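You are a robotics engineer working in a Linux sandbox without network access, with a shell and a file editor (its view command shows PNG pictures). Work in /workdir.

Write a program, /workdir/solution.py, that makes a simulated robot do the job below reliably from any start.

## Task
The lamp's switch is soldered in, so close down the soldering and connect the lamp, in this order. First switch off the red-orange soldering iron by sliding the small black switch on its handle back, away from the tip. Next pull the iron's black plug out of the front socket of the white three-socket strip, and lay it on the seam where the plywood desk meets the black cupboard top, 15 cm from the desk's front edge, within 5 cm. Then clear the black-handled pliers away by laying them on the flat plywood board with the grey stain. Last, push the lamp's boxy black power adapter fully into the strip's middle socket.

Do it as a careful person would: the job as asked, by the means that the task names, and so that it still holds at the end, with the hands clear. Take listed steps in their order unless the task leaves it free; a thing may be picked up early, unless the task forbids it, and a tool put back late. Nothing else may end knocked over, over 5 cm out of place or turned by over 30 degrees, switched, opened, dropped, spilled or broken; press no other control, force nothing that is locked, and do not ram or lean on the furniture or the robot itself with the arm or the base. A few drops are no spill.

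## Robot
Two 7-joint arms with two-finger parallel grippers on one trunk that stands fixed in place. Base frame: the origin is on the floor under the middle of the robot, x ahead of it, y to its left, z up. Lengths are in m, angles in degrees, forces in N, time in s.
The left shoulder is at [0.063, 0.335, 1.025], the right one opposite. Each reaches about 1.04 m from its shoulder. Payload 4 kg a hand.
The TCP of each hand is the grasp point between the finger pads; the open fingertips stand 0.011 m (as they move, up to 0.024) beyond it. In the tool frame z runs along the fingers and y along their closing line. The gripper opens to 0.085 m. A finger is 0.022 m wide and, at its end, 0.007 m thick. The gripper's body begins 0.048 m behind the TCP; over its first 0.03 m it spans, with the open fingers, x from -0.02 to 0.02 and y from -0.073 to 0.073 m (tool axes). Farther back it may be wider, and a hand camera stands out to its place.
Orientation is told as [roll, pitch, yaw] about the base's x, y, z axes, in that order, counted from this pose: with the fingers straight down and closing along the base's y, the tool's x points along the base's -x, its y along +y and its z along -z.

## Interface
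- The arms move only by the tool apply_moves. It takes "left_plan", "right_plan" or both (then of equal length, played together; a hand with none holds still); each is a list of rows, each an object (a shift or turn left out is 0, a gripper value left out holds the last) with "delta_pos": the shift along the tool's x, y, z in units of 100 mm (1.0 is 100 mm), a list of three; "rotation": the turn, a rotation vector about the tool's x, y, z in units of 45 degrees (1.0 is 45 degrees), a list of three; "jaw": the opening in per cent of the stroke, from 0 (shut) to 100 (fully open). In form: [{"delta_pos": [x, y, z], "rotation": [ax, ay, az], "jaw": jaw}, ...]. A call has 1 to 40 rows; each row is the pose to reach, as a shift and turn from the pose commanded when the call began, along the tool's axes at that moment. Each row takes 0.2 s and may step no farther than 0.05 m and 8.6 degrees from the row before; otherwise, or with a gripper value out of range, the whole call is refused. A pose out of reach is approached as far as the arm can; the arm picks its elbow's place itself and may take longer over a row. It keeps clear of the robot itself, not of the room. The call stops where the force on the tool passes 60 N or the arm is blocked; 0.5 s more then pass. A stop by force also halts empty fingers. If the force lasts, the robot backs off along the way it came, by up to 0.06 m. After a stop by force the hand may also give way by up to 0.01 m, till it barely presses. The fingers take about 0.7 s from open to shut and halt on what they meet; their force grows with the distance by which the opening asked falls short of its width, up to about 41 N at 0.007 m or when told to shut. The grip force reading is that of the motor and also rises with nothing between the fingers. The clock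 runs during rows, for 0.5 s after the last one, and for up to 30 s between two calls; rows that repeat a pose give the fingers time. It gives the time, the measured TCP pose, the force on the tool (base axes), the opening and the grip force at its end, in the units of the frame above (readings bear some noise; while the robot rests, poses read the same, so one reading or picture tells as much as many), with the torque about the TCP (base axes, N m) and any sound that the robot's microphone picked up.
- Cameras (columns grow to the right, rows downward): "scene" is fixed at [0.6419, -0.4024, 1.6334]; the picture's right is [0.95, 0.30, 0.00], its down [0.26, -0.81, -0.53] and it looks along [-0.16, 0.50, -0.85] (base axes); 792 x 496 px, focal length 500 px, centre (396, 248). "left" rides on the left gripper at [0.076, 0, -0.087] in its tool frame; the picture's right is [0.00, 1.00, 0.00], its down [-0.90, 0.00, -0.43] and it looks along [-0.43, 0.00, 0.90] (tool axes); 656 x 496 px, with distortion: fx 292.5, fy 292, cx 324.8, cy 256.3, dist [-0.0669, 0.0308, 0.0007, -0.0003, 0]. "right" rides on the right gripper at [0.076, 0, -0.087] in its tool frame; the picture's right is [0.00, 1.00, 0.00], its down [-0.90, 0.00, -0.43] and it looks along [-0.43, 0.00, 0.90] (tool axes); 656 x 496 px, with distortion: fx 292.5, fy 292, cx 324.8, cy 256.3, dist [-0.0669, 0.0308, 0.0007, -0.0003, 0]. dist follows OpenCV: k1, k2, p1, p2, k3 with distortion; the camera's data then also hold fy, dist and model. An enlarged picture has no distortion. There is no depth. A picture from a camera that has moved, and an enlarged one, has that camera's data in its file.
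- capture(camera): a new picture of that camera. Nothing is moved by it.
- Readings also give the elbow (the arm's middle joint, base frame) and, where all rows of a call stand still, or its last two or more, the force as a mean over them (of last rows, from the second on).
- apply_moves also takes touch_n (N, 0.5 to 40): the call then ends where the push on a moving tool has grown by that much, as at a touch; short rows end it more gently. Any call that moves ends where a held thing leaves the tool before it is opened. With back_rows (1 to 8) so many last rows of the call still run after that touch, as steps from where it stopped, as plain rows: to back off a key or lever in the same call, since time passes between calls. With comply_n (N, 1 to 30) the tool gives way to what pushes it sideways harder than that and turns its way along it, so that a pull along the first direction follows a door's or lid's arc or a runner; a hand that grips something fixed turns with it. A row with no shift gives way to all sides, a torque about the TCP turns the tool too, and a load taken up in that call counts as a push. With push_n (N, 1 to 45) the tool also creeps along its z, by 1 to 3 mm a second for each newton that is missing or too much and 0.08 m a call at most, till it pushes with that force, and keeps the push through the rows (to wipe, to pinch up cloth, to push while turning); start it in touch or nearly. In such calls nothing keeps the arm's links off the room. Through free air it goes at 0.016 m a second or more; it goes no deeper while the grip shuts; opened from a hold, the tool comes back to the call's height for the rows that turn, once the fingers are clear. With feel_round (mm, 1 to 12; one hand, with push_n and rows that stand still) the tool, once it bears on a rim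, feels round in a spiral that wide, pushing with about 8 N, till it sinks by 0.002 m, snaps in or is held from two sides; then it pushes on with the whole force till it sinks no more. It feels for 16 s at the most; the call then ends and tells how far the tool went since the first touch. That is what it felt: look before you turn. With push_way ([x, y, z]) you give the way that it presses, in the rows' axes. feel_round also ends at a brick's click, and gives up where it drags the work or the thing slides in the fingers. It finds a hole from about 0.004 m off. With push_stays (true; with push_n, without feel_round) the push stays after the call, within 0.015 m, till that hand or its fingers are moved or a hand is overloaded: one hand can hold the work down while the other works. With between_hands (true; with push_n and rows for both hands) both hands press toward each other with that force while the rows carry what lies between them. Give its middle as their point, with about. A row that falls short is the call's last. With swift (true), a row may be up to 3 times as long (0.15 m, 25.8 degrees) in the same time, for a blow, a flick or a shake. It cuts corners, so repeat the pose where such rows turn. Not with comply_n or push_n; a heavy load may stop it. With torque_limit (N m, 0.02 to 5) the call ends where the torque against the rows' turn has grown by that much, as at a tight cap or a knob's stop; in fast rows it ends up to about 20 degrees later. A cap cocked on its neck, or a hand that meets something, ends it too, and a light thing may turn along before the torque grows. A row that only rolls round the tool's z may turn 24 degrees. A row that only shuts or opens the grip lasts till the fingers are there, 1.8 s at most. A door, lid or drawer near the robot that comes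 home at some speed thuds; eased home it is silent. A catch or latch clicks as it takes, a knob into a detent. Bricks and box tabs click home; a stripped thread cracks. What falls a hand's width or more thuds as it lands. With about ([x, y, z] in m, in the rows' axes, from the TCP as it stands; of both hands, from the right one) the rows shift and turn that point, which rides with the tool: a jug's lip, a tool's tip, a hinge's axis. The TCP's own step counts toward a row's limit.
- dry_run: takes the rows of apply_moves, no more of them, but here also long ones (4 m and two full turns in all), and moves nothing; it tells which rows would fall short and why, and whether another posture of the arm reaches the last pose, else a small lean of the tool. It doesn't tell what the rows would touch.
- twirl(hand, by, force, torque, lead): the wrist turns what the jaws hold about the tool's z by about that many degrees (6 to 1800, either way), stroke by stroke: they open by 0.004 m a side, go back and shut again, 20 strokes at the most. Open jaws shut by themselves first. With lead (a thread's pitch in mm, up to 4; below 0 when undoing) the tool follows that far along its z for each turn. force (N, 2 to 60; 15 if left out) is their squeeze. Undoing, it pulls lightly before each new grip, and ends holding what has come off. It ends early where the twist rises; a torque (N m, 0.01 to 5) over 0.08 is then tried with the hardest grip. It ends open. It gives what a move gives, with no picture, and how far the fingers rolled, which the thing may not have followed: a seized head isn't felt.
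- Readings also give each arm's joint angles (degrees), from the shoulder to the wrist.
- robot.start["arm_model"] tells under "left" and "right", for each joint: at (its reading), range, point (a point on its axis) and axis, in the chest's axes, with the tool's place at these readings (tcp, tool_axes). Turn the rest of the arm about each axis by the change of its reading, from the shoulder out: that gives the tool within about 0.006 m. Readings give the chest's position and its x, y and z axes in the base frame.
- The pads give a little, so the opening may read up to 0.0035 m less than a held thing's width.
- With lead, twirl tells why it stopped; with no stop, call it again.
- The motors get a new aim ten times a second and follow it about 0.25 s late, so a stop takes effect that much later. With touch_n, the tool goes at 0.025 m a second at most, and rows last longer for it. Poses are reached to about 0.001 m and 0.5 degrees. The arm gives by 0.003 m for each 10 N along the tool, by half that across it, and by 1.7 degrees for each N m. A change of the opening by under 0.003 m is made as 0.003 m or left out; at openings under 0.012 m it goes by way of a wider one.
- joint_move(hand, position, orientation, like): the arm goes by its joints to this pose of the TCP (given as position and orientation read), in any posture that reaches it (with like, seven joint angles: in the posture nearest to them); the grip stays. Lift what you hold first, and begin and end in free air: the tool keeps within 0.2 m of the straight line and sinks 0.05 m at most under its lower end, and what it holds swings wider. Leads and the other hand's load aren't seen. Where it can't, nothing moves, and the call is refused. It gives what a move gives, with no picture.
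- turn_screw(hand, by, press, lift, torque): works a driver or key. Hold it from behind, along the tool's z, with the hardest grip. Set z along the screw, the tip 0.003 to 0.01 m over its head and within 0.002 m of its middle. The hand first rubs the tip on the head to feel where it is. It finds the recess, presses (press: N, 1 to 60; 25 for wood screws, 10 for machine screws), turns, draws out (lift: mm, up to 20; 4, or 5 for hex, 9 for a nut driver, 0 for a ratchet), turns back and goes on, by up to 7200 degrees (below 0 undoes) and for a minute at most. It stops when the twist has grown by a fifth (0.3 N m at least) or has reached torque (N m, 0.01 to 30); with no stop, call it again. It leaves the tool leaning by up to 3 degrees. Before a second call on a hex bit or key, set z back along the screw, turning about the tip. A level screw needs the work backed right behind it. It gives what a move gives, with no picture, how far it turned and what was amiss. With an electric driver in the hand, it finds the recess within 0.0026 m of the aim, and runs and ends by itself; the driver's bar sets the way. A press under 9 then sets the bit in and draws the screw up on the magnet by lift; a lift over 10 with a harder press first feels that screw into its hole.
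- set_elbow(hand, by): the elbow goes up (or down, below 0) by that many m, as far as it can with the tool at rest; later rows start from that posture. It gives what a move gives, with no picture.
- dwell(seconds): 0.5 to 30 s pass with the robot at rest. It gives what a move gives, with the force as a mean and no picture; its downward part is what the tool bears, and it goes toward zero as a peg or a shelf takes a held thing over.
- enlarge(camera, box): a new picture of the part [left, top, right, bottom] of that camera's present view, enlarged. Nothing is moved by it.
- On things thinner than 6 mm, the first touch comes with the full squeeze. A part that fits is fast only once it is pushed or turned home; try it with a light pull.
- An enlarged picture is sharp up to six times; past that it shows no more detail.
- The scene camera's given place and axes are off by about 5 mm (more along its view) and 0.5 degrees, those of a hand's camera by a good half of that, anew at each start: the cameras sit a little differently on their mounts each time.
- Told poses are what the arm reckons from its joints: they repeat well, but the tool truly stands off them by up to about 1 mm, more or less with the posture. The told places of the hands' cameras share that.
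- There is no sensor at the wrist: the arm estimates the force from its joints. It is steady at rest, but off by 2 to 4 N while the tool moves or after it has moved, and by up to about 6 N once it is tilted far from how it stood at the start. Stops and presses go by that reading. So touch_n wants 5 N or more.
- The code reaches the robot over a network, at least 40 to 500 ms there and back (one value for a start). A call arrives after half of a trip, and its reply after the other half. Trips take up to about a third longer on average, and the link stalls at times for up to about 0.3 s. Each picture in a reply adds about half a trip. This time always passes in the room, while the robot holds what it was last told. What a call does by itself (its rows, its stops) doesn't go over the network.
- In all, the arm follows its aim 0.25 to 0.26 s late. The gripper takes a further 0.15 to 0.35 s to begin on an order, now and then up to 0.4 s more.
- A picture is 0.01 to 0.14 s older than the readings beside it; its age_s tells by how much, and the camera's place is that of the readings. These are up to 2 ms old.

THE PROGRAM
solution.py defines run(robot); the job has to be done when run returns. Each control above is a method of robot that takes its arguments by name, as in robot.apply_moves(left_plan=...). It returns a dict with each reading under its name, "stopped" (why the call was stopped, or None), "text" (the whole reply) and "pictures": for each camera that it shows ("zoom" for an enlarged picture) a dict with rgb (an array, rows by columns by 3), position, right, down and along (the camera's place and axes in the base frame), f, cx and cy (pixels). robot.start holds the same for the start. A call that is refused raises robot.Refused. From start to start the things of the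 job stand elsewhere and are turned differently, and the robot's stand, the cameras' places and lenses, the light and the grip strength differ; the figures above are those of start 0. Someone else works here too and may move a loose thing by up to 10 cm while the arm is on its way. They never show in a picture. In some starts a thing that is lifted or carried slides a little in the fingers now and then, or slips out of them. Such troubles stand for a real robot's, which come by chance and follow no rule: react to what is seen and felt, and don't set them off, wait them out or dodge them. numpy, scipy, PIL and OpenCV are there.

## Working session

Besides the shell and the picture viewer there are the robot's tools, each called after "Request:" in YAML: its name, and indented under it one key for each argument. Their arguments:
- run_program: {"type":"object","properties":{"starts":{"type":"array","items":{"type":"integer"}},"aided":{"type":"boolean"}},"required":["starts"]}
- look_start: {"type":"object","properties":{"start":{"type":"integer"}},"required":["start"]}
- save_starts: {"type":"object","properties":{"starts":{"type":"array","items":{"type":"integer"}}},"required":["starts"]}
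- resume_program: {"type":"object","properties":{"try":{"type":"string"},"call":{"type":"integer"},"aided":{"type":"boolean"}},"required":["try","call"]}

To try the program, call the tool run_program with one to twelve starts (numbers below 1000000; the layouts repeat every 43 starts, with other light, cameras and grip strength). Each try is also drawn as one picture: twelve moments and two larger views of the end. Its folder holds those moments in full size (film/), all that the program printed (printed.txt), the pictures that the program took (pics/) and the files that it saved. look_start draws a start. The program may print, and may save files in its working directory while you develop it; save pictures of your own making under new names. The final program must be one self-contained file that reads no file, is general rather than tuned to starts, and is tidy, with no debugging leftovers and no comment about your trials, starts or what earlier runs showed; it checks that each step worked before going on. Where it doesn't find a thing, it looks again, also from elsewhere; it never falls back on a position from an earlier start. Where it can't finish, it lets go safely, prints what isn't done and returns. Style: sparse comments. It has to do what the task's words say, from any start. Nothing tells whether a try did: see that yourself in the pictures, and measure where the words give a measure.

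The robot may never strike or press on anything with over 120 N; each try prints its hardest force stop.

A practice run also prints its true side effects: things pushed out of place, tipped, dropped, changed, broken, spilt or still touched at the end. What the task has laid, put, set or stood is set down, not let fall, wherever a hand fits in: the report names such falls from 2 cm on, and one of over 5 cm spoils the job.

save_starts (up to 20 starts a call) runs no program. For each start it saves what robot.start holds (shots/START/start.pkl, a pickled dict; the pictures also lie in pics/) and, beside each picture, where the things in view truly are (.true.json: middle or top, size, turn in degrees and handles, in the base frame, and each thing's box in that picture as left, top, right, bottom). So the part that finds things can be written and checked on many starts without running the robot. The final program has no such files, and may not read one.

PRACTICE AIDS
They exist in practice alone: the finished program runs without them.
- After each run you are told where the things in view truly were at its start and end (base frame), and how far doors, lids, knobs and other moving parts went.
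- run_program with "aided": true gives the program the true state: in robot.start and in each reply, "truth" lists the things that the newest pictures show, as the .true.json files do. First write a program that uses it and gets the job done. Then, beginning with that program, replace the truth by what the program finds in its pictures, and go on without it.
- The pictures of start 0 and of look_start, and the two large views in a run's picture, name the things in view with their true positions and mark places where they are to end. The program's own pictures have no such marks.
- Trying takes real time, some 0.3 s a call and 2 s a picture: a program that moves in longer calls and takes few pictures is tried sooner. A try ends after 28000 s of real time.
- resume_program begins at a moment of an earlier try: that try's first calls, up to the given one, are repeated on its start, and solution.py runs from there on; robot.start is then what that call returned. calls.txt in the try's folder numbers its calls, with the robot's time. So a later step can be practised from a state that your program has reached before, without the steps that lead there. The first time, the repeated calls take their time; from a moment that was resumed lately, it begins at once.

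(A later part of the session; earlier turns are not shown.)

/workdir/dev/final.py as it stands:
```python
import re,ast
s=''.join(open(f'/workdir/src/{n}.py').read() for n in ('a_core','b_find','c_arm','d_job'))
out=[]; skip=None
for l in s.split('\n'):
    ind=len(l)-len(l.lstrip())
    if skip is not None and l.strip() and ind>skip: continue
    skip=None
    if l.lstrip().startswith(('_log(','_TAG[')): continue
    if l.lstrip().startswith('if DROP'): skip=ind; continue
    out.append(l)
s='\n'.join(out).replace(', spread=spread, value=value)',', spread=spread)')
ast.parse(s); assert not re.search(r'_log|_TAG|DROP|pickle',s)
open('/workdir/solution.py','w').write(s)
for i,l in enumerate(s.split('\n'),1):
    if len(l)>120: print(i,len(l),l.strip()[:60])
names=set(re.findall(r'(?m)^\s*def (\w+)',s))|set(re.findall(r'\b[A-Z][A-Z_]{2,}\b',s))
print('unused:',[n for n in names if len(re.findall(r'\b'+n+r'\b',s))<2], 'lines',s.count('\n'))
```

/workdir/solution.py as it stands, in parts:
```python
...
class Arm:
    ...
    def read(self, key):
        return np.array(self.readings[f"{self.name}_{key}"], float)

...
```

```bash
cd /workdir && cp dev/sol_036.py solution.py; sed -E 's/ j \[[^]]*\] el \[[^]]*\]//' runs/040_start143/log.txt | cut -c1-160 | tail -34
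```

```text
    apply_moves left [0.7457, 0.26, 0.8405] [-0.4, 26.1, 173.6] F [1.7, 0.5, 14.8] w 0.0 
    apply_moves left [0.7457, 0.2601, 0.8404] [-0.4, 26.4, 173.5] F [1.1, 0.6, 18.0] w 0.0 
    apply_moves left [0.7448, 0.2605, 0.8377] [-0.4, 26.4, 173.5] F [-0.2, 1.3, 18.9] w 0.0 
    apply_moves left [0.7456, 0.2605, 0.8371] [-0.5, 26.7, 173.5] F [0.9, 3.1, 20.6] w 0.0 
    apply_moves left [0.7455, 0.2606, 0.837] [-0.6, 27.2, 173.5] F [4.2, 2.6, 23.5] w 0.0 
    apply_moves left [0.7456, 0.2605, 0.8369] [-0.6, 27.3, 173.5] F [4.4, 3.7, 25.4] w 0.0 
    apply_moves left [0.7456, 0.2606, 0.8367] [-0.7, 27.9, 173.5] F [9.4, 3.4, 27.8] w 0.0 heard: snap
    apply_moves left [0.7454, 0.2605, 0.8366] [-0.8, 28.2, 173.5] F [10.8, 3.0, 30.1] w 0.0 
gap 0.0002527204791308302 31.5 True
    apply_moves left [0.7454, 0.2601, 0.8761] [-0.2, 25.0, 173.5] F [-0.1, -1.3, -2.6] w 0.0 
TRUTH {'name': 'lamp power adapter', 'centre': [0.744, 0.26, 0.787], 'size': [0.04, 0.062, 0.048], 'yaw': 0.0, 'tilt': 3, 'foot_top_z': [0.762, 0.812]}
    apply_moves left [0.7453, 0.2602, 0.8757] [-0.2, 25.0, 173.6] F [-0.2, -1.1, -2.4] w 0.0 
    apply_moves left [0.7447, 0.2606, 0.8562] [-0.2, 25.0, 173.6] F [-1.3, -1.5, -0.9] w 0.0 
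    apply_moves left [0.7453, 0.2593, 0.8561] [-0.2, 25.0, 173.5] F [-1.1, -0.4, -1.9] w 0.0 
    apply_moves left [0.7446, 0.2606, 0.8569] [-0.2, 25.0, 173.6] F [-1.0, -1.1, -1.2] w 0.0 
    apply_moves left [0.7452, 0.2594, 0.8558] [-0.2, 25.0, 173.6] F [0.2, -1.0, -1.1] w 0.0 
    apply_moves left [0.745, 0.2601, 0.8368] [-0.2, 24.9, 173.6] F [0.0, -1.5, 0.5] w 0.0 stopped in row 9 (left hand): TOUCH; the commanded pose now lies on th
    apply_moves left [0.7449, 0.2598, 0.8368] [-0.2, 24.9, 173.6] F [-0.5, -1.9, 1.3] w 0.0 stopped in row 2 (left hand): TOUCH; the commanded pose now lies on 
    apply_moves left [0.7452, 0.2598, 0.8367] [-0.2, 25.1, 173.6] F [-1.2, -2.1, 4.1] w 0.0 
    apply_moves left [0.7455, 0.2597, 0.8366] [-0.2, 25.2, 173.6] F [-2.5, -1.8, 7.1] w 0.0 
    apply_moves left [0.7459, 0.2599, 0.8364] [-0.1, 25.6, 173.6] F [-0.3, -1.8, 9.8] w 0.0 
    apply_moves left [0.7458, 0.2599, 0.8364] [-0.2, 25.8, 173.6] F [-0.3, -1.5, 12.5] w 0.0 
    apply_moves left [0.7456, 0.2601, 0.8363] [-0.1, 26.1, 173.6] F [-0.2, -1.6, 15.3] w 0.0 
    apply_moves left [0.7462, 0.2599, 0.836] [-0.2, 26.4, 173.6] F [0.9, -2.1, 18.1] w 0.0 
    apply_moves left [0.7459, 0.2597, 0.8359] [-0.2, 26.7, 173.5] F [2.5, -2.7, 19.9] w 0.0 
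    apply_moves left [0.7457, 0.2598, 0.8358] [-0.2, 27.2, 173.5] F [5.2, -2.1, 22.2] w 0.0 
    apply_moves left [0.7454, 0.2599, 0.8358] [-0.2, 27.5, 173.6] F [6.2, -2.7, 25.1] w 0.0 
gap -0.000567365046497792 26.200000000000003 True
    apply_moves left [0.7449, 0.2601, 0.8767] [-0.2, 25.0, 173.5] F [0.7, -2.0, -2.0] w 0.0 
TRUTH {'name': 'lamp power adapter', 'centre': [0.745, 0.26, 0.786], 'size': [0.04, 0.062, 0.048], 'yaw': 0.0, 'tilt': 1, 'foot_top_z': [0.762, 0.81]}
    apply_moves left [0.683, 0.2605, 0.9437] [-0.4, 8.3, -179.9] F [-0.3, -0.7, -1.7] w 0.0853 
    PIC v000__leftz [('on plug', [0.594, 0.188, 0.771], 177.0, 2), (' pliers', [0.705, 0.021, 0.774], -9.0, 0), (' offcut', [0.73, 0.02, 0.759], -90.0, 0), ('ad
    apply_moves left [0.5001, 0.301, 1.0993] [-0.1, 12.1, 179.9] F [-0.1, 0.3, -1.0] w 0.0853 
TRUTH {'name': 'lamp power adapter', 'centre': [0.745, 0.26, 0.786], 'size': [0.04, 0.062, 0.048], 'yaw': 0.0, 'tilt': 1, 'foot_top_z': [0.762, 0.81]}
```

```bash
cd /workdir && python3 dev/final.py && cp solution.py dev/sol_041.py && diff dev/sol_036.py solution.py
```

```text
unused: ['CC_STAT_AREA', 'MORPH_TOPHAT', 'MORPH_ERODE', 'BORDER_REPLICATE', 'INTER_LINEAR', 'BORDER_CONSTANT', 'INTER_AREA', 'ZXY'] lines 1133
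1082,1084c1082,1091
<         """Presses on the adapter's back, keeping the fingertips over its middle while the arm bends."""
<         arm, axes = self.left, tool_axes(bearing(self.socket.place - self.left.shoulder), 25)
<         top = self.socket.place + UP * ADAPTER_SIZE[2]
---
>         for _ in range(2):  # the second press takes out any lean
>             gap = self.press_on(self.socket.place + UP * ADAPTER_SIZE[2])
>         if abs(gap) > (0.004 if self.left.snapped else 0.001):
>             raise Missed("the adapter isn't fully in")
>         if not self.adapter_is_started():
>             raise Missed("the adapter doesn't stand in the socket")
> 
>     def press_on(self, top):
>         """Keeps the shut fingertips over a point while the arm bends; tells how far above it they end."""
>         arm, axes = self.left, tool_axes(bearing(top - self.left.shoulder), 25)
1098,1101c1105
<         if abs(gap) > (0.004 if arm.snapped else 0.001):
<             raise Missed("the adapter isn't fully in")
<         if not self.adapter_is_started():
<             raise Missed("the adapter doesn't stand in the socket")
---
>         return gap
```

Request:
run_program:
  starts: [172,173,174,175,176,177,178,179,180,181,182,183]

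```text
start 172: the program ran to its end; ended at 421 s after 215 calls; force stops 0; side effects: none; picture: runs/041_start172/film.png
truly, at the start (base frame, m): soldering iron switch middle [0.468, 0.046, 0.784], slid to 0.007 (shut 0.0, open 0.007); soldering iron plug middle [0.655, 0.36, 0.783], turned 180.0 degrees; flat-nose pliers middle [0.573, -0.199, 0.756], turned -90.0 degrees; plywood offcut middle [0.716, 0.11, 0.759], turned -86.0 degrees; lamp power adapter middle [0.516, 0.325, 0.77], turned -58.0 degrees; socket middle [0.745, 0.36, 0.776], turned 180.0 degrees; soldering iron cord middle [0.576, 0.486, 0.757]; wired switch rocker middle [0.442, -0.129, 0.765], turned to -8.0 degrees (shut -8.0, open 8.0); wired rocker switch middle [0.448, -0.122, 0.759], turned -36.0 degrees; switch wire middle [0.485, -0.094, 0.755]; lamp return wire middle [0.483, -0.089, 0.754]; threaded heat-shrink sleeve middle [0.509, -0.09, 0.757], turned -147.0 degrees; threaded heat-shrink sleeve middle [0.505, -0.086, 0.753], turned -164.0 degrees; lamp lead fork middle [0.527, -0.071, 0.756], turned -131.0 degrees; supply return wire middle [0.431, -0.107, 0.737]; threaded heat-shrink sleeve middle [0.429, -0.125, 0.732], turned 165.0 degrees
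truly, at the end (base frame, m): soldering iron switch middle [0.469, 0.053, 0.784], slid to 0.0 (shut 0.0, open 0.007); soldering iron plug middle [0.599, 0.286, 0.771], turned 178.0 degrees; flat-nose pliers middle [0.692, 0.106, 0.774], turned -5.0 degrees; plywood offcut middle [0.716, 0.11, 0.759], turned -86.0 degrees; lamp power adapter middle [0.746, 0.36, 0.786], turned 0.0 degrees; socket middle [0.745, 0.36, 0.776], turned 180.0 degrees; wooden stick middle [0.51, -0.39, 0.752], turned -76.0 degrees; spare switch rocker middle [0.597, -0.404, 0.762], turned to -8.0 degrees (shut -8.0, open 8.0); spare rocker switch middle [0.606, -0.4, 0.76], turned -65.0 degrees; wired switch rocker middle [0.444, -0.131, 0.766], turned to -8.0 degrees (shut -8.0, open 8.0); wired rocker switch middle [0.448, -0.123, 0.759], turned -35.0 degrees; soldering iron cord middle [0.565, 0.455, 0.756]; supply lead middle [0.52, 0.135, 0.737]; switch wire middle [0.485, -0.094, 0.754]; soldering iron middle [0.469, 0.06, 0.766], turned -96.0 degrees; threaded heat-shrink sleeve middle [0.509, -0.09, 0.755], turned -148.0 degrees
truly, parts that move: soldering iron switch slides from 0 (shut) to 7 (open) mm: 7 at the start, -0 to 7 on the way, 0 at the end; wired switch rocker turns from -8 (shut) to 8 (open) degrees: -8 at the start, -8 to -8 on the way, -8 at the end; pliers handle turns from 0 (shut) to 44 (open) degrees: 41 at the start, 39.2 to 41 on the way, 39.3 at the end; spare switch rocker turns from -8 (shut) to 8 (open) degrees: -8 at the start, -8 to -8 on the way, -8 at the end; heat gun switch slides from 0 (shut) to 9 (open) mm: 0 at the start, 0 to 0 on the way, 0 at the end

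start 173: the program ran to its end; ended at 350 s after 215 calls; force stops 0; side effects: none; picture: runs/041_start173/film.png
truly, at the start (base frame, m): soldering iron switch middle [0.518, -0.004, 0.784], slid to 0.007 (shut 0.0, open 0.007); soldering iron plug middle [0.705, 0.31, 0.783], turned 180.0 degrees; flat-nose pliers middle [0.623, -0.249, 0.756], turned -90.0 degrees; plywood offcut middle [0.772, 0.076, 0.759], turned -86.0 degrees; lamp power adapter middle [0.566, 0.275, 0.77], turned -58.0 degrees; socket middle [0.795, 0.31, 0.776], turned 180.0 degrees; soldering iron middle [0.52, 0.011, 0.766], turned -96.0 degrees; wired switch rocker middle [0.492, -0.179, 0.765], turned to -8.0 degrees (shut -8.0, open 8.0); wired rocker switch middle [0.498, -0.172, 0.759], turned -36.0 degrees; soldering iron cord middle [0.626, 0.436, 0.757]; lamp return wire middle [0.533, -0.139, 0.754]; switch wire middle [0.535, -0.144, 0.755]; threaded heat-shrink sleeve middle [0.558, -0.14, 0.757], turned -147.0 degrees; threaded heat-shrink sleeve middle [0.555, -0.136, 0.753], turned -164.0 degrees; lamp lead fork middle [0.577, -0.121, 0.756], turned -131.0 degrees; supply return wire middle [0.481, -0.157, 0.737]
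truly, at the end (base frame, m): soldering iron switch middle [0.519, 0.003, 0.784], slid to -0.0 (shut 0.0, open 0.007); soldering iron plug middle [0.65, 0.233, 0.771], turned 179.0 degrees; flat-nose pliers middle [0.748, 0.073, 0.774], turned -5.0 degrees; plywood offcut middle [0.772, 0.076, 0.759], turned -86.0 degrees; lamp power adapter middle [0.795, 0.31, 0.786], turned 0.0 degrees; socket middle [0.795, 0.31, 0.776], turned 180.0 degrees; wired switch rocker middle [0.495, -0.182, 0.766], turned to -8.0 degrees (shut -8.0, open 8.0); wired rocker switch middle [0.499, -0.174, 0.759], turned -34.0 degrees; soldering iron cord middle [0.615, 0.404, 0.756]; wooden stick middle [0.56, -0.44, 0.752], turned -76.0 degrees; switch wire middle [0.535, -0.144, 0.755]; lamp return wire middle [0.533, -0.14, 0.756]; supply return wire middle [0.477, -0.156, 0.748]; threaded heat-shrink sleeve middle [0.474, -0.172, 0.74], turned 167.0 degrees; threaded heat-shrink sleeve middle [0.559, -0.14, 0.755], turned -148.0 degrees; threaded heat-shrink sleeve middle [0.555, -0.136, 0.752], turned -166.0 degrees
truly, parts that move: soldering iron switch slides from 0 (shut) to 7 (open) mm: 7 at the start, -0 to 7 on the way, -0 at the end; wired switch rocker turns from -8 (shut) to 8 (open) degrees: -8 at the start, -8 to -8 on the way, -8 at the end; pliers handle turns from 0 (shut) to 44 (open) degrees: 41 at the start, 41 to 41.6 on the way, 41.6 at the end; heat gun switch slides from 0 (shut) to 9 (open) mm: 0 at the start, 0 to 0 on the way, 0 at the end

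start 174: the program ran to its end; ended at 427 s after 213 calls; force stops 0; side effects: none; picture: runs/041_start174/film.png
truly, at the start (base frame, m): soldering iron switch middle [0.518, -0.054, 0.784], slid to 0.007 (shut 0.0, open 0.007); soldering iron plug middle [0.705, 0.26, 0.783], turned -180.0 degrees; flat-nose pliers middle [0.624, -0.299, 0.756], turned -90.0 degrees; plywood offcut middle [0.78, 0.02, 0.759], turned -90.0 degrees; lamp power adapter middle [0.566, 0.225, 0.77], turned -58.0 degrees; socket middle [0.795, 0.26, 0.776], turned 180.0 degrees; wired switch rocker middle [0.492, -0.229, 0.765], turned to -8.0 degrees (shut -8.0, open 8.0); wired rocker switch middle [0.498, -0.222, 0.759], turned -36.0 degrees; pliers handle middle [0.618, -0.36, 0.755], turned to 41.0 degrees (shut 0.0, open 44.0); switch feed wire middle [0.487, -0.223, 0.741]; switch wire middle [0.535, -0.194, 0.755]; lamp return wire middle [0.533, -0.189, 0.754]; twisted wire joint middle [0.483, -0.188, 0.751], turned 134.0 degrees; threaded heat-shrink sleeve middle [0.559, -0.189, 0.757], turned -147.0 degrees; threaded heat-shrink sleeve middle [0.479, -0.224, 0.732], turned 165.0 degrees; supply return wire middle [0.481, -0.207, 0.737]
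truly, at the end (base frame, m): soldering iron switch middle [0.519, -0.047, 0.784], slid to 0.0 (shut 0.0, open 0.007); soldering iron plug middle [0.649, 0.186, 0.771], turned 178.0 degrees; flat-nose pliers middle [0.757, 0.015, 0.774], turned -10.0 degrees; plywood offcut middle [0.78, 0.02, 0.759], turned -90.0 degrees; lamp power adapter middle [0.795, 0.26, 0.786], turned 0.0 degrees; socket middle [0.795, 0.26, 0.776], turned 180.0 degrees; wired switch rocker middle [0.493, -0.23, 0.765], turned to -8.0 degrees (shut -8.0, open 8.0); wired rocker switch middle [0.498, -0.223, 0.759], turned -35.0 degrees; switch wire middle [0.535, -0.194, 0.755]; lamp return wire middle [0.533, -0.189, 0.756]; threaded heat-shrink sleeve middle [0.559, -0.19, 0.757], turned -146.0 degrees; soldering iron cord middle [0.615, 0.355, 0.756]; threaded heat-shrink sleeve middle [0.555, -0.185, 0.752], turned -164.0 degrees; supply return wire middle [0.478, -0.206, 0.742]; threaded heat-shrink sleeve middle [0.476, -0.223, 0.736], turned 165.0 degrees; lamp lead fork middle [0.577, -0.171, 0.756], turned -131.0 degrees
truly, parts that move: soldering iron switch slides from 0 (shut) to 7 (open) mm: 7 at the start, -0 to 7 on the way, 0 at the end; wired switch rocker turns from -8 (shut) to 8 (open) degrees: -8 at the start, -8 to -8 on the way, -8 at the end; pliers handle turns from 0 (shut) to 44 (open) degrees: 41 at the start, 39.9 to 41 on the way, 39.9 at the end; heat gun switch slides from 0 (shut) to 9 (open) mm: 0 at the start, 0 to 0 on the way, 0 at the end

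start 175: the program ran to its end; ended at 484 s after 248 calls; force stops 0; side effects: none; picture: runs/041_start175/film.png
truly, at the start (base frame, m): soldering iron switch middle [0.518, 0.046, 0.784], slid to 0.007 (shut 0.0, open 0.007); soldering iron plug middle [0.705, 0.36, 0.783], turned 180.0 degrees; flat-nose pliers middle [0.623, -0.199, 0.756], turned -90.0 degrees; plywood offcut middle [0.78, 0.12, 0.759], turned -90.0 degrees; lamp power adapter middle [0.566, 0.325, 0.77], turned -58.0 degrees; socket middle [0.795, 0.36, 0.776], turned 180.0 degrees; wired switch rocker middle [0.492, -0.129, 0.765], turned to -8.0 degrees (shut -8.0, open 8.0); wired rocker switch middle [0.498, -0.122, 0.759], turned -36.0 degrees; soldering iron middle [0.52, 0.061, 0.766], turned -96.0 degrees; supply return wire middle [0.481, -0.107, 0.737]; soldering iron cord middle [0.626, 0.486, 0.757]; lamp return wire middle [0.533, -0.089, 0.754]; switch wire middle [0.535, -0.094, 0.755]; threaded heat-shrink sleeve middle [0.479, -0.125, 0.732], turned 165.0 degrees; threaded heat-shrink sleeve middle [0.559, -0.09, 0.757], turned -147.0 degrees; threaded heat-shrink sleeve middle [0.555, -0.086, 0.753], turned -164.0 degrees
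truly, at the end (base frame, m): soldering iron switch middle [0.519, 0.053, 0.784], slid to -0.0 (shut 0.0, open 0.007); soldering iron plug middle [0.651, 0.287, 0.771], turned 178.0 degrees; flat-nose pliers middle [0.755, 0.116, 0.774], turned -8.0 degrees; plywood offcut middle [0.78, 0.12, 0.759], turned -90.0 degrees; lamp power adapter middle [0.795, 0.36, 0.786], turned 0.0 degrees; socket middle [0.795, 0.36, 0.776], turned 180.0 degrees; wooden stick middle [0.56, -0.39, 0.752], turned -76.0 degrees; wired switch rocker middle [0.495, -0.132, 0.766], turned to -8.0 degrees (shut -8.0, open 8.0); wired rocker switch middle [0.499, -0.124, 0.759], turned -34.0 degrees; spare switch rocker middle [0.647, -0.404, 0.762], turned to -8.0 degrees (shut -8.0, open 8.0); spare rocker switch middle [0.656, -0.4, 0.76], turned -65.0 degrees; soldering iron cord middle [0.615, 0.455, 0.756]; soldering iron middle [0.519, 0.06, 0.766], turned -96.0 degrees; supply lead middle [0.57, 0.132, 0.74]; threaded heat-shrink sleeve middle [0.474, -0.122, 0.74], turned 167.0 degrees; supply return wire middle [0.477, -0.106, 0.747]
truly, parts that move: soldering iron switch slides from 0 (shut) to 7 (open) mm: 7 at the start, -0 to 7 on the way, -0 at the end; wired switch rocker turns from -8 (shut) to 8 (open) degrees: -8 at the start, -8 to -8 on the way, -8 at the end; pliers handle turns from 0 (shut) to 44 (open) degrees: 41 at the start, 40.2 to 41 on the way, 40.6 at the end; spare switch rocker turns from -8 (shut) to 8 (open) degrees: -8 at the start, -8 to -8 on the way, -8 at the end; heat gun switch slides from 0 (shut) to 9 (open) mm: 0 at the start, 0 to 0 on the way, 0 at the end

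start 176: the program ran to its end; ended at 406 s after 214 calls; force stops 0; side effects: none; picture: runs/041_start176/film.png
truly, at the start (base frame, m): soldering iron switch middle [0.418, 0.046, 0.784], slid to 0.007 (shut 0.0, open 0.007); soldering iron plug middle [0.605, 0.36, 0.783], turned 180.0 degrees; flat-nose pliers middle [0.523, -0.199, 0.756], turned -90.0 degrees; plywood offcut middle [0.68, 0.12, 0.759], turned -90.0 degrees; lamp power adapter middle [0.466, 0.325, 0.77], turned -58.0 degrees; socket middle [0.695, 0.36, 0.776], turned 180.0 degrees; soldering iron cord middle [0.526, 0.486, 0.757]; wired switch rocker middle [0.392, -0.129, 0.765], turned to -8.0 degrees (shut -8.0, open 8.0); wired rocker switch middle [0.398, -0.122, 0.759], turned -36.0 degrees; soldering iron middle [0.42, 0.061, 0.766], turned -96.0 degrees; switch wire middle [0.435, -0.094, 0.755]; lamp return wire middle [0.433, -0.089, 0.754]; threaded heat-shrink sleeve middle [0.459, -0.09, 0.757], turned -147.0 degrees; threaded heat-shrink sleeve middle [0.455, -0.086, 0.753], turned -164.0 degrees; lamp lead fork middle [0.477, -0.071, 0.756], turned -131.0 degrees; supply return wire middle [0.381, -0.107, 0.737]
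truly, at the end (base frame, m): soldering iron switch middle [0.419, 0.053, 0.784], slid to 0.0 (shut 0.0, open 0.007); soldering iron plug middle [0.544, 0.284, 0.771], turned 179.0 degrees; flat-nose pliers middle [0.653, 0.121, 0.774], turned -9.0 degrees; plywood offcut middle [0.68, 0.12, 0.759], turned -90.0 degrees; lamp power adapter middle [0.695, 0.36, 0.786], turned 0.0 degrees; socket middle [0.695, 0.36, 0.776], turned 180.0 degrees; spare rocker switch middle [0.556, -0.4, 0.76], turned -65.0 degrees; wooden stick middle [0.46, -0.39, 0.752], turned -76.0 degrees; soldering iron cord middle [0.513, 0.454, 0.756]; wired switch rocker middle [0.396, -0.132, 0.766], turned to -8.0 degrees (shut -8.0, open 8.0); wired rocker switch middle [0.399, -0.124, 0.76], turned -34.0 degrees; soldering iron rest middle [0.7, -0.321, 0.777], turned -86.0 degrees; supply lead middle [0.473, 0.132, 0.741]; threaded heat-shrink sleeve middle [0.459, -0.09, 0.755], turned -148.0 degrees; switch wire middle [0.435, -0.094, 0.755]; lamp return wire middle [0.434, -0.09, 0.756]
truly, parts that move: soldering iron switch slides from 0 (shut) to 7 (open) mm: 7 at the start, -0 to 7 on the way, 0 at the end; wired switch rocker turns from -8 (shut) to 8 (open) degrees: -8 at the start, -8 to -8 on the way, -8 at the end; pliers handle turns from 0 (shut) to 44 (open) degrees: 41 at the start, 38.9 to 41 on the way, 39 at the end; spare switch rocker turns from -8 (shut) to 8 (open) degrees: -8 at the start, -8 to -8 on the way, -8 at the end; heat gun switch slides from 0 (shut) to 9 (open) mm: 0 at the start, 0 to 0 on the way, 0 at the end

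start 177: the program ran to its end; ended at 420 s after 239 calls; force stops 0; side effects: none; picture: runs/041_start177/film.png
truly, at the start (base frame, m): soldering iron switch middle [0.518, -0.004, 0.784], slid to 0.007 (shut 0.0, open 0.007); soldering iron plug middle [0.705, 0.31, 0.783], turned 180.0 degrees; flat-nose pliers middle [0.623, -0.249, 0.756], turned -90.0 degrees; plywood offcut middle [0.78, 0.07, 0.759], turned -90.0 degrees; lamp power adapter middle [0.566, 0.275, 0.77], turned -58.0 degrees; socket middle [0.795, 0.31, 0.776], turned 180.0 degrees; wired switch rocker middle [0.492, -0.179, 0.765], turned to -8.0 degrees (shut -8.0, open 8.0); wired rocker switch middle [0.498, -0.172, 0.759], turned -36.0 degrees; switch wire middle [0.535, -0.144, 0.755]; lamp return wire middle [0.533, -0.139, 0.754]; threaded heat-shrink sleeve middle [0.558, -0.14, 0.757], turned -147.0 degrees; supply return wire middle [0.481, -0.157, 0.737]; threaded heat-shrink sleeve middle [0.555, -0.136, 0.753], turned -164.0 degrees; threaded heat-shrink sleeve middle [0.479, -0.175, 0.732], turned 165.0 degrees; lamp lead fork middle [0.577, -0.121, 0.756], turned -131.0 degrees; soldering iron cord middle [0.626, 0.436, 0.757]
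truly, at the end (base frame, m): soldering iron switch middle [0.519, 0.003, 0.784], slid to -0.0 (shut 0.0, open 0.007); soldering iron plug middle [0.642, 0.229, 0.771], turned 177.0 degrees; flat-nose pliers middle [0.756, 0.073, 0.774], turned -9.0 degrees; plywood offcut middle [0.78, 0.07, 0.759], turned -90.0 degrees; lamp power adapter middle [0.795, 0.31, 0.786], turned 0.0 degrees; socket middle [0.795, 0.31, 0.776], turned 180.0 degrees; wired switch rocker middle [0.495, -0.182, 0.766], turned to -8.0 degrees (shut -8.0, open 8.0); wired rocker switch middle [0.499, -0.174, 0.759], turned -34.0 degrees; soldering iron cord middle [0.614, 0.401, 0.756]; wooden stick middle [0.56, -0.44, 0.752], turned -76.0 degrees; switch wire middle [0.535, -0.144, 0.755]; lamp return wire middle [0.533, -0.139, 0.756]; supply return wire middle [0.477, -0.156, 0.747]; threaded heat-shrink sleeve middle [0.559, -0.14, 0.755], turned -147.0 degrees; threaded heat-shrink sleeve middle [0.555, -0.135, 0.752], turned -164.0 degrees; lamp lead fork middle [0.577, -0.122, 0.755], turned -131.0 degrees
truly, parts that move: soldering iron switch slides from 0 (shut) to 7 (open) mm: 7 at the start, -0 to 7 on the way, -0 at the end; wired switch rocker turns from -8 (shut) to 8 (open) degrees: -8 at the start, -8 to -8 on the way, -8 at the end; pliers handle turns from 0 (shut) to 44 (open) degrees: 41 at the start, 40.8 to 41 on the way, 40.8 at the end; heat gun switch slides from 0 (shut) to 9 (open) mm: 0 at the start, 0 to 0 on the way, 0 at the end

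start 178: the program ran to its end; ended at 379 s after 210 calls; force stops 0; side effects: none; picture: runs/041_start178/film.png
truly, at the start (base frame, m): soldering iron switch middle [0.468, -0.054, 0.784], slid to 0.007 (shut 0.0, open 0.007); soldering iron plug middle [0.655, 0.26, 0.783], turned -180.0 degrees; flat-nose pliers middle [0.574, -0.299, 0.756], turned -90.0 degrees; plywood offcut middle [0.73, 0.02, 0.759], turned -90.0 degrees; lamp power adapter middle [0.516, 0.225, 0.77], turned -58.0 degrees; socket middle [0.745, 0.26, 0.776], turned 180.0 degrees; pliers handle middle [0.568, -0.36, 0.755], turned to 41.0 degrees (shut 0.0, open 44.0); wired switch rocker middle [0.442, -0.229, 0.765], turned to -8.0 degrees (shut -8.0, open 8.0); wired rocker switch middle [0.448, -0.222, 0.759], turned -36.0 degrees; switch wire middle [0.485, -0.194, 0.755]; threaded heat-shrink sleeve middle [0.509, -0.189, 0.757], turned -147.0 degrees; lamp return wire middle [0.483, -0.189, 0.754]; threaded heat-shrink sleeve middle [0.505, -0.185, 0.753], turned -164.0 degrees; wooden stick middle [0.51, -0.49, 0.752], turned -76.0 degrees; lamp lead fork middle [0.527, -0.171, 0.756], turned -131.0 degrees; twisted wire joint middle [0.433, -0.188, 0.751], turned 134.0 degrees
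truly, at the end (base frame, m): soldering iron switch middle [0.47, -0.047, 0.784], slid to -0.0 (shut 0.0, open 0.007); soldering iron plug middle [0.599, 0.189, 0.771], turned 179.0 degrees; flat-nose pliers middle [0.703, 0.023, 0.774], turned -8.0 degrees; plywood offcut middle [0.73, 0.02, 0.759], turned -90.0 degrees; lamp power adapter middle [0.745, 0.26, 0.786], turned 0.0 degrees; socket middle [0.745, 0.26, 0.776], turned 180.0 degrees; wired switch rocker middle [0.445, -0.231, 0.766], turned to -8.0 degrees (shut -8.0, open 8.0); wired rocker switch middle [0.449, -0.223, 0.759], turned -35.0 degrees; soldering iron cord middle [0.565, 0.357, 0.756]; switch wire middle [0.486, -0.194, 0.754]; lamp return wire middle [0.484, -0.19, 0.756]; threaded heat-shrink sleeve middle [0.51, -0.19, 0.755], turned -149.0 degrees; threaded heat-shrink sleeve middle [0.506, -0.186, 0.752], turned -164.0 degrees; lamp lead fork middle [0.527, -0.172, 0.754], turned -131.0 degrees; supply return wire middle [0.428, -0.206, 0.747]; loose heat-shrink sleeve middle [0.613, -0.156, 0.752], turned -18.0 degrees
truly, parts that move: soldering iron switch slides from 0 (shut) to 7 (open) mm: 7 at the start, -0 to 7 on the way, -0 at the end; pliers handle turns from 0 (shut) to 44 (open) degrees: 41 at the start, 40.5 to 41 on the way, 40.5 at the end; wired switch rocker turns from -8 (shut) to 8 (open) degrees: -8 at the start, -8 to -8 on the way, -8 at the end; heat gun switch slides from 0 (shut) to 9 (open) mm: 0 at the start, 0 to 0 on the way, 0 at the end

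start 179: the program ran to its end; ended at 429 s after 222 calls; force stops 0; side effects: none; picture: runs/041_start179/film.png
truly, at the start (base frame, m): soldering iron switch middle [0.418, -0.004, 0.784], slid to 0.007 (shut 0.0, open 0.007); soldering iron plug middle [0.605, 0.31, 0.783], turned 180.0 degrees; flat-nose pliers middle [0.523, -0.249, 0.756], turned -90.0 degrees; plywood offcut middle [0.68, 0.07, 0.759], turned -90.0 degrees; lamp power adapter middle [0.466, 0.275, 0.77], turned -58.0 degrees; socket middle [0.695, 0.31, 0.776], turned 180.0 degrees; lamp lead fork middle [0.477, -0.121, 0.756], turned -131.0 degrees; solder spool middle [0.524, -0.043, 0.763], turned -20.0 degrees; loose heat-shrink sleeve middle [0.563, -0.106, 0.752], turned -18.0 degrees; threaded heat-shrink sleeve middle [0.458, -0.14, 0.757], turned -147.0 degrees; threaded heat-shrink sleeve middle [0.455, -0.136, 0.753], turned -164.0 degrees; switch wire middle [0.435, -0.144, 0.755]; lamp return wire middle [0.433, -0.139, 0.754]; wired switch rocker middle [0.392, -0.179, 0.765], turned to -8.0 degrees (shut -8.0, open 8.0); wired rocker switch middle [0.398, -0.172, 0.759], turned -36.0 degrees; solder wire middle [0.51, 0.016, 0.751]
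truly, at the end (base frame, m): soldering iron switch middle [0.419, 0.003, 0.784], slid to -0.0 (shut 0.0, open 0.007); soldering iron plug middle [0.551, 0.238, 0.771], turned 178.0 degrees; flat-nose pliers middle [0.655, 0.069, 0.774], turned -9.0 degrees; plywood offcut middle [0.68, 0.07, 0.759], turned -90.0 degrees; lamp power adapter middle [0.695, 0.31, 0.786], turned 0.0 degrees; socket middle [0.695, 0.31, 0.776], turned 180.0 degrees; soldering iron cord middle [0.516, 0.406, 0.756]; wired switch rocker middle [0.394, -0.181, 0.766], turned to -8.0 degrees (shut -8.0, open 8.0); wired rocker switch middle [0.398, -0.173, 0.759], turned -34.0 degrees; spare rocker switch middle [0.556, -0.45, 0.76], turned -65.0 degrees; wooden stick middle [0.46, -0.44, 0.752], turned -76.0 degrees; threaded heat-shrink sleeve middle [0.459, -0.14, 0.755], turned -149.0 degrees; switch wire middle [0.435, -0.144, 0.754]; lamp return wire middle [0.433, -0.139, 0.755]; threaded heat-shrink sleeve middle [0.455, -0.136, 0.752], turned -167.0 degrees; lamp lead fork middle [0.477, -0.121, 0.755], turned -131.0 degrees
truly, parts that move: soldering iron switch slides from 0 (shut) to 7 (open) mm: 7 at the start, -0 to 7 on the way, -0 at the end; wired switch rocker turns from -8 (shut) to 8 (open) degrees: -8 at the start, -8 to -8 on the way, -8 at the end; pliers handle turns from 0 (shut) to 44 (open) degrees: 41 at the start, 40.9 to 41.1 on the way, 41 at the end; spare switch rocker turns from -8 (shut) to 8 (open) degrees: -8 at the start, -8 to -8 on the way, -8 at the end; heat gun switch slides from 0 (shut) to 9 (open) mm: 0 at the start, 0 to 0 on the way, 0 at the end

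start 180: the program ran to its end; ended at 416 s after 221 calls; force stops 0; side effects: none; picture: runs/041_start180/film.png
truly, at the start (base frame, m): soldering iron switch middle [0.468, 0.046, 0.784], slid to 0.007 (shut 0.0, open 0.007); soldering iron plug middle [0.655, 0.36, 0.783], turned 180.0 degrees; flat-nose pliers middle [0.573, -0.199, 0.756], turned -90.0 degrees; plywood offcut middle [0.73, 0.12, 0.759], turned -90.0 degrees; lamp power adapter middle [0.516, 0.325, 0.77], turned -58.0 degrees; socket middle [0.745, 0.36, 0.776], turned 180.0 degrees; threaded heat-shrink sleeve middle [0.509, -0.09, 0.757], turned -147.0 degrees; lamp lead fork middle [0.527, -0.071, 0.756], turned -131.0 degrees; threaded heat-shrink sleeve middle [0.505, -0.086, 0.753], turned -164.0 degrees; switch wire middle [0.485, -0.094, 0.755]; lamp return wire middle [0.483, -0.089, 0.754]; solder spool middle [0.574, 0.007, 0.763], turned -20.0 degrees; wired switch rocker middle [0.442, -0.129, 0.765], turned to -8.0 degrees (shut -8.0, open 8.0); wired rocker switch middle [0.448, -0.122, 0.759], turned -36.0 degrees; loose heat-shrink sleeve middle [0.613, -0.056, 0.752], turned -18.0 degrees; twisted wire joint middle [0.433, -0.088, 0.751], turned 134.0 degrees
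truly, at the end (base frame, m): soldering iron switch middle [0.469, 0.053, 0.784], slid to -0.0 (shut 0.0, open 0.007); soldering iron plug middle [0.594, 0.28, 0.771], turned 178.0 degrees; flat-nose pliers middle [0.709, 0.12, 0.774], turned -10.0 degrees; plywood offcut middle [0.73, 0.12, 0.759], turned -90.0 degrees; lamp power adapter middle [0.745, 0.36, 0.786], turned 0.0 degrees; socket middle [0.745, 0.36, 0.776], turned 180.0 degrees; wooden stick middle [0.51, -0.39, 0.752], turned -76.0 degrees; spare switch rocker middle [0.597, -0.404, 0.762], turned to -8.0 degrees (shut -8.0, open 8.0); spare rocker switch middle [0.606, -0.4, 0.76], turned -65.0 degrees; wired switch rocker middle [0.445, -0.132, 0.766], turned to -8.0 degrees (shut -8.0, open 8.0); soldering iron cord middle [0.563, 0.452, 0.756]; wired rocker switch middle [0.449, -0.124, 0.759], turned -34.0 degrees; supply lead middle [0.52, 0.132, 0.739]; switch wire middle [0.485, -0.094, 0.754]; soldering iron middle [0.469, 0.06, 0.766], turned -96.0 degrees; lamp return wire middle [0.484, -0.09, 0.756]
truly, parts that move: soldering iron switch slides from 0 (shut) to 7 (open) mm: 7 at the start, -0 to 7 on the way, -0 at the end; wired switch rocker turns from -8 (shut) to 8 (open) degrees: -8 at the start, -8 to -8 on the way, -8 at the end; pliers handle turns from 0 (shut) to 44 (open) degrees: 41 at the start, 41 to 42.1 on the way, 42.1 at the end; spare switch rocker turns from -8 (shut) to 8 (open) degrees: -8 at the start, -8 to -8 on the way, -8 at the end; heat gun switch slides from 0 (shut) to 9 (open) mm: 0 at the start, 0 to 0 on the way, 0 at the end

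start 181: the program ran to its end; ended at 382 s after 213 calls; force stops 0; side effects: none; picture: runs/041_start181/film.png
truly, at the start (base frame, m): soldering iron switch middle [0.468, -0.004, 0.784], slid to 0.007 (shut 0.0, open 0.007); soldering iron plug middle [0.655, 0.31, 0.783], turned 180.0 degrees; flat-nose pliers middle [0.573, -0.249, 0.756], turned -90.0 degrees; plywood offcut middle [0.73, 0.07, 0.759], turned -90.0 degrees; lamp power adapter middle [0.516, 0.275, 0.77], turned -58.0 degrees; socket middle [0.745, 0.31, 0.776], turned 180.0 degrees; wired switch rocker middle [0.442, -0.179, 0.765], turned to -8.0 degrees (shut -8.0, open 8.0); wired rocker switch middle [0.448, -0.172, 0.759], turned -36.0 degrees; switch wire middle [0.485, -0.144, 0.755]; lamp return wire middle [0.483, -0.139, 0.754]; threaded heat-shrink sleeve middle [0.508, -0.14, 0.757], turned -147.0 degrees; threaded heat-shrink sleeve middle [0.505, -0.136, 0.753], turned -164.0 degrees; lamp lead fork middle [0.527, -0.121, 0.756], turned -131.0 degrees; soldering iron cord middle [0.576, 0.436, 0.757]; supply return wire middle [0.431, -0.157, 0.737]; soldering iron middle [0.47, 0.011, 0.766], turned -96.0 degrees
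truly, at the end (base frame, m): soldering iron switch middle [0.469, 0.003, 0.784], slid to -0.0 (shut 0.0, open 0.007); soldering iron plug middle [0.599, 0.237, 0.771], turned 178.0 degrees; flat-nose pliers middle [0.706, 0.065, 0.774], turned -9.0 degrees; plywood offcut middle [0.73, 0.07, 0.759], turned -90.0 degrees; lamp power adapter middle [0.745, 0.31, 0.786], turned 0.0 degrees; socket middle [0.745, 0.31, 0.776], turned 180.0 degrees; wired switch rocker middle [0.444, -0.18, 0.766], turned to -8.0 degrees (shut -8.0, open 8.0); wired rocker switch middle [0.448, -0.173, 0.759], turned -36.0 degrees; soldering iron cord middle [0.565, 0.406, 0.756]; wooden stick middle [0.51, -0.44, 0.752], turned -76.0 degrees; switch wire middle [0.485, -0.144, 0.754]; threaded heat-shrink sleeve middle [0.51, -0.14, 0.755], turned -148.0 degrees; lamp return wire middle [0.484, -0.14, 0.756]; spare switch rocker middle [0.597, -0.454, 0.762], turned to -8.0 degrees (shut -8.0, open 8.0); threaded heat-shrink sleeve middle [0.505, -0.136, 0.752], turned -164.0 degrees; spare rocker switch middle [0.606, -0.45, 0.76], turned -65.0 degrees
truly, parts that move: soldering iron switch slides from 0 (shut) to 7 (open) mm: 7 at the start, -0 to 7 on the way, -0 at the end; wired switch rocker turns from -8 (shut) to 8 (open) degrees: -8 at the start, -8 to -8 on the way, -8 at the end; pliers handle turns from 0 (shut) to 44 (open) degrees: 41 at the start, 41 to 41.1 on the way, 41 at the end; spare switch rocker turns from -8 (shut) to 8 (open) degrees: -8 at the start, -8 to -8 on the way, -8 at the end; heat gun switch slides from 0 (shut) to 9 (open) mm: 0 at the start, 0 to 0 on the way, 0 at the end

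start 182: the program ran to its end; ended at 484 s after 238 calls; force stops 0; side effects: none; picture: runs/041_start182/film.png
truly, at the start (base frame, m): soldering iron switch middle [0.518, -0.054, 0.784], slid to 0.007 (shut 0.0, open 0.007); soldering iron plug middle [0.705, 0.26, 0.783], turned -180.0 degrees; flat-nose pliers middle [0.624, -0.299, 0.756], turned -90.0 degrees; plywood offcut middle [0.78, 0.02, 0.759], turned -90.0 degrees; lamp power adapter middle [0.566, 0.225, 0.77], turned -58.0 degrees; socket middle [0.795, 0.26, 0.776], turned 180.0 degrees; wired switch rocker middle [0.492, -0.229, 0.765], turned to -8.0 degrees (shut -8.0, open 8.0); wired rocker switch middle [0.498, -0.222, 0.759], turned -36.0 degrees; pliers handle middle [0.618, -0.36, 0.755], turned to 41.0 degrees (shut 0.0, open 44.0); switch wire middle [0.535, -0.194, 0.755]; lamp return wire middle [0.533, -0.189, 0.754]; twisted wire joint middle [0.483, -0.188, 0.751], turned 134.0 degrees; threaded heat-shrink sleeve middle [0.559, -0.189, 0.757], turned -147.0 degrees; threaded heat-shrink sleeve middle [0.479, -0.224, 0.732], turned 165.0 degrees; supply return wire middle [0.481, -0.207, 0.737]; threaded heat-shrink sleeve middle [0.555, -0.185, 0.753], turned -164.0 degrees
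truly, at the end (base frame, m): soldering iron switch middle [0.519, -0.047, 0.784], slid to -0.0 (shut 0.0, open 0.007); soldering iron plug middle [0.649, 0.189, 0.771], turned 178.0 degrees; flat-nose pliers middle [0.757, 0.021, 0.774], turned -10.0 degrees; plywood offcut middle [0.78, 0.02, 0.759], turned -90.0 degrees; lamp power adapter middle [0.795, 0.26, 0.786], turned 0.0 degrees; socket middle [0.795, 0.26, 0.776], turned 180.0 degrees; wired switch rocker middle [0.493, -0.23, 0.765], turned to -8.0 degrees (shut -8.0, open 8.0); wired rocker switch middle [0.498, -0.223, 0.759], turned -35.0 degrees; switch wire middle [0.535, -0.194, 0.755]; lamp return wire middle [0.533, -0.189, 0.756]; threaded heat-shrink sleeve middle [0.559, -0.189, 0.757], turned -146.0 degrees; soldering iron cord middle [0.614, 0.356, 0.756]; threaded heat-shrink sleeve middle [0.555, -0.185, 0.752], turned -164.0 degrees; supply return wire middle [0.478, -0.206, 0.742]; threaded heat-shrink sleeve middle [0.476, -0.223, 0.736], turned 167.0 degrees; lamp lead fork middle [0.577, -0.171, 0.756], turned -131.0 degrees
truly, parts that move: soldering iron switch slides from 0 (shut) to 7 (open) mm: 7 at the start, -0 to 7 on the way, -0 at the end; wired switch rocker turns from -8 (shut) to 8 (open) degrees: -8 at the start, -8 to -8 on the way, -8 at the end; pliers handle turns from 0 (shut) to 44 (open) degrees: 41 at the start, 40.6 to 41.7 on the way, 40.6 at the end; heat gun switch slides from 0 (shut) to 9 (open) mm: 0 at the start, 0 to 0 on the way, 0 at the end

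start 183: the program ran to its end; ended at 412 s after 215 calls; force stops 0; side effects: none; picture: runs/041_start183/film.png
truly, at the start (base frame, m): soldering iron switch middle [0.518, 0.046, 0.784], slid to 0.007 (shut 0.0, open 0.007); soldering iron plug middle [0.705, 0.36, 0.783], turned -180.0 degrees; flat-nose pliers middle [0.624, -0.199, 0.756], turned -90.0 degrees; plywood offcut middle [0.78, 0.12, 0.759], turned -90.0 degrees; lamp power adapter middle [0.566, 0.325, 0.77], turned -58.0 degrees; socket middle [0.795, 0.36, 0.776], turned 180.0 degrees; wired switch rocker middle [0.492, -0.129, 0.765], turned to -8.0 degrees (shut -8.0, open 8.0); wired rocker switch middle [0.498, -0.122, 0.759], turned -36.0 degrees; twisted wire joint middle [0.483, -0.088, 0.751], turned 134.0 degrees; switch wire middle [0.535, -0.094, 0.755]; lamp return wire middle [0.533, -0.089, 0.754]; threaded heat-shrink sleeve middle [0.559, -0.089, 0.757], turned -147.0 degrees; threaded heat-shrink sleeve middle [0.555, -0.085, 0.753], turned -164.0 degrees; switch feed wire middle [0.487, -0.123, 0.741]; supply return wire middle [0.481, -0.107, 0.737]; lamp lead fork middle [0.577, -0.071, 0.756], turned -131.0 degrees
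truly, at the end (base frame, m): soldering iron switch middle [0.519, 0.053, 0.784], slid to -0.0 (shut 0.0, open 0.007); soldering iron plug middle [0.648, 0.289, 0.771], turned 178.0 degrees; flat-nose pliers middle [0.757, 0.126, 0.774], turned -11.0 degrees; plywood offcut middle [0.78, 0.12, 0.759], turned -90.0 degrees; lamp power adapter middle [0.795, 0.36, 0.786], turned 0.0 degrees; socket middle [0.795, 0.36, 0.776], turned 180.0 degrees; wooden stick middle [0.56, -0.39, 0.752], turned -76.0 degrees; wired switch rocker middle [0.494, -0.131, 0.766], turned to -8.0 degrees (shut -8.0, open 8.0); wired rocker switch middle [0.498, -0.123, 0.759], turned -35.0 degrees; spare switch rocker middle [0.647, -0.404, 0.762], turned to -8.0 degrees (shut -8.0, open 8.0); spare rocker switch middle [0.656, -0.4, 0.76], turned -65.0 degrees; soldering iron cord middle [0.614, 0.457, 0.756]; soldering iron middle [0.52, 0.06, 0.766], turned -96.0 degrees; threaded heat-shrink sleeve middle [0.474, -0.122, 0.738], turned 166.0 degrees; switch wire middle [0.535, -0.094, 0.754]; supply return wire middle [0.477, -0.106, 0.746]
truly, parts that move: soldering iron switch slides from 0 (shut) to 7 (open) mm: 7 at the start, -0 to 7 on the way, -0 at the end; wired switch rocker turns from -8 (shut) to 8 (open) degrees: -8 at the start, -8 to -8 on the way, -8 at the end; pliers handle turns from 0 (shut) to 44 (open) degrees: 41 at the start, 41 to 42.8 on the way, 42.8 at the end; spare switch rocker turns from -8 (shut) to 8 (open) degrees: -8 at the start, -8 to -8 on the way, -8 at the end; heat gun switch slides from 0 (shut) to 9 (open) mm: 0 at the start, 0 to 0 on the way, 0 at the end
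```

```bash
cd /workdir && cmp solution.py runs/041_start172/solution.py && echo same file; python3 - <<'EOF'
import glob,json,os,numpy as np
for d in sorted(glob.glob('runs/041_*')):
    L=[l.split() for l in open(d+'/calls.txt')]
    seq=[];n=0
    for c in L:
        k=c[3]
        if k in('enlarge','capture'): seq.append(str(n)); n=0
        elif k=='joint_move': seq.append('J')
        else: n+=1
    print(d[-3:],'printed=%r'%open(d+'/printed.txt').read()[:80],sum(c[3] in('enlarge','capture') for c in L),' '.join(seq))
EOF
```

```text
same file
172 printed='' 38 J J 3 1 2 2 3 1 1 2 1 3 8 13 6 3 2 1 1 16 1 1 1 17 1 1 1 4 1 1 14 3 1 11 9 2 2 1 1 J 31
173 printed='' 38 J J 3 1 2 1 3 1 1 2 1 5 6 14 6 1 2 1 1 19 1 1 1 17 1 1 1 2 1 1 14 3 1 13 7 2 2 1 1 31
174 printed='' 38 J J 3 1 1 2 4 2 1 2 3 3 5 16 5 3 2 1 1 13 1 1 1 17 1 1 1 3 1 1 14 3 2 11 9 2 2 1 1 31
175 printed='' 44 J J 3 1 2 1 3 1 1 2 1 3 8 13 6 1 2 1 1 16 1 1 1 17 1 1 1 6 1 1 14 5 2 13 2 2 1 1 1 13 8 2 2 1 1 J 34
176 printed='' 38 J J 3 1 2 1 3 1 1 2 1 3 8 14 6 2 2 1 1 16 1 1 1 17 1 1 1 4 1 1 14 3 1 13 8 2 2 1 1 J 30
177 printed='' 44 J J 3 1 2 1 3 1 1 2 1 3 8 11 6 1 2 1 1 13 1 1 2 17 1 1 1 2 1 1 16 5 2 13 2 2 1 1 2 13 8 1 2 1 1 33
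178 printed='' 38 J J 3 1 1 2 3 1 1 2 1 3 6 14 5 1 2 1 1 16 1 1 1 16 1 1 1 2 1 1 14 3 2 11 9 2 2 2 1 33
179 printed='' 38 J J 3 1 2 1 3 1 1 2 1 3 7 16 6 1 2 1 1 16 1 1 1 17 1 1 1 2 3 1 14 3 1 11 8 2 2 1 1 J 40
180 printed='' 38 J J 3 1 2 1 3 1 1 2 1 3 9 12 6 1 2 1 1 15 1 1 1 19 1 1 1 4 2 1 16 5 1 11 8 2 2 1 1 J 35
181 printed='' 38 J J 3 1 2 1 3 1 1 2 1 3 6 16 10 1 2 2 1 16 1 1 1 16 1 1 1 3 3 1 14 3 1 11 8 2 2 1 1 28
182 printed='' 44 J J 3 1 1 1 2 1 2 2 1 3 5 12 5 1 2 1 1 15 1 1 1 17 1 1 1 5 1 1 14 3 2 16 1 2 1 1 1 12 9 2 2 1 1 34
183 printed='' 38 J J 3 1 2 1 3 1 1 2 1 3 8 15 6 1 2 1 1 17 1 1 1 17 1 1 1 2 3 1 14 3 1 11 8 2 2 1 1 33
```

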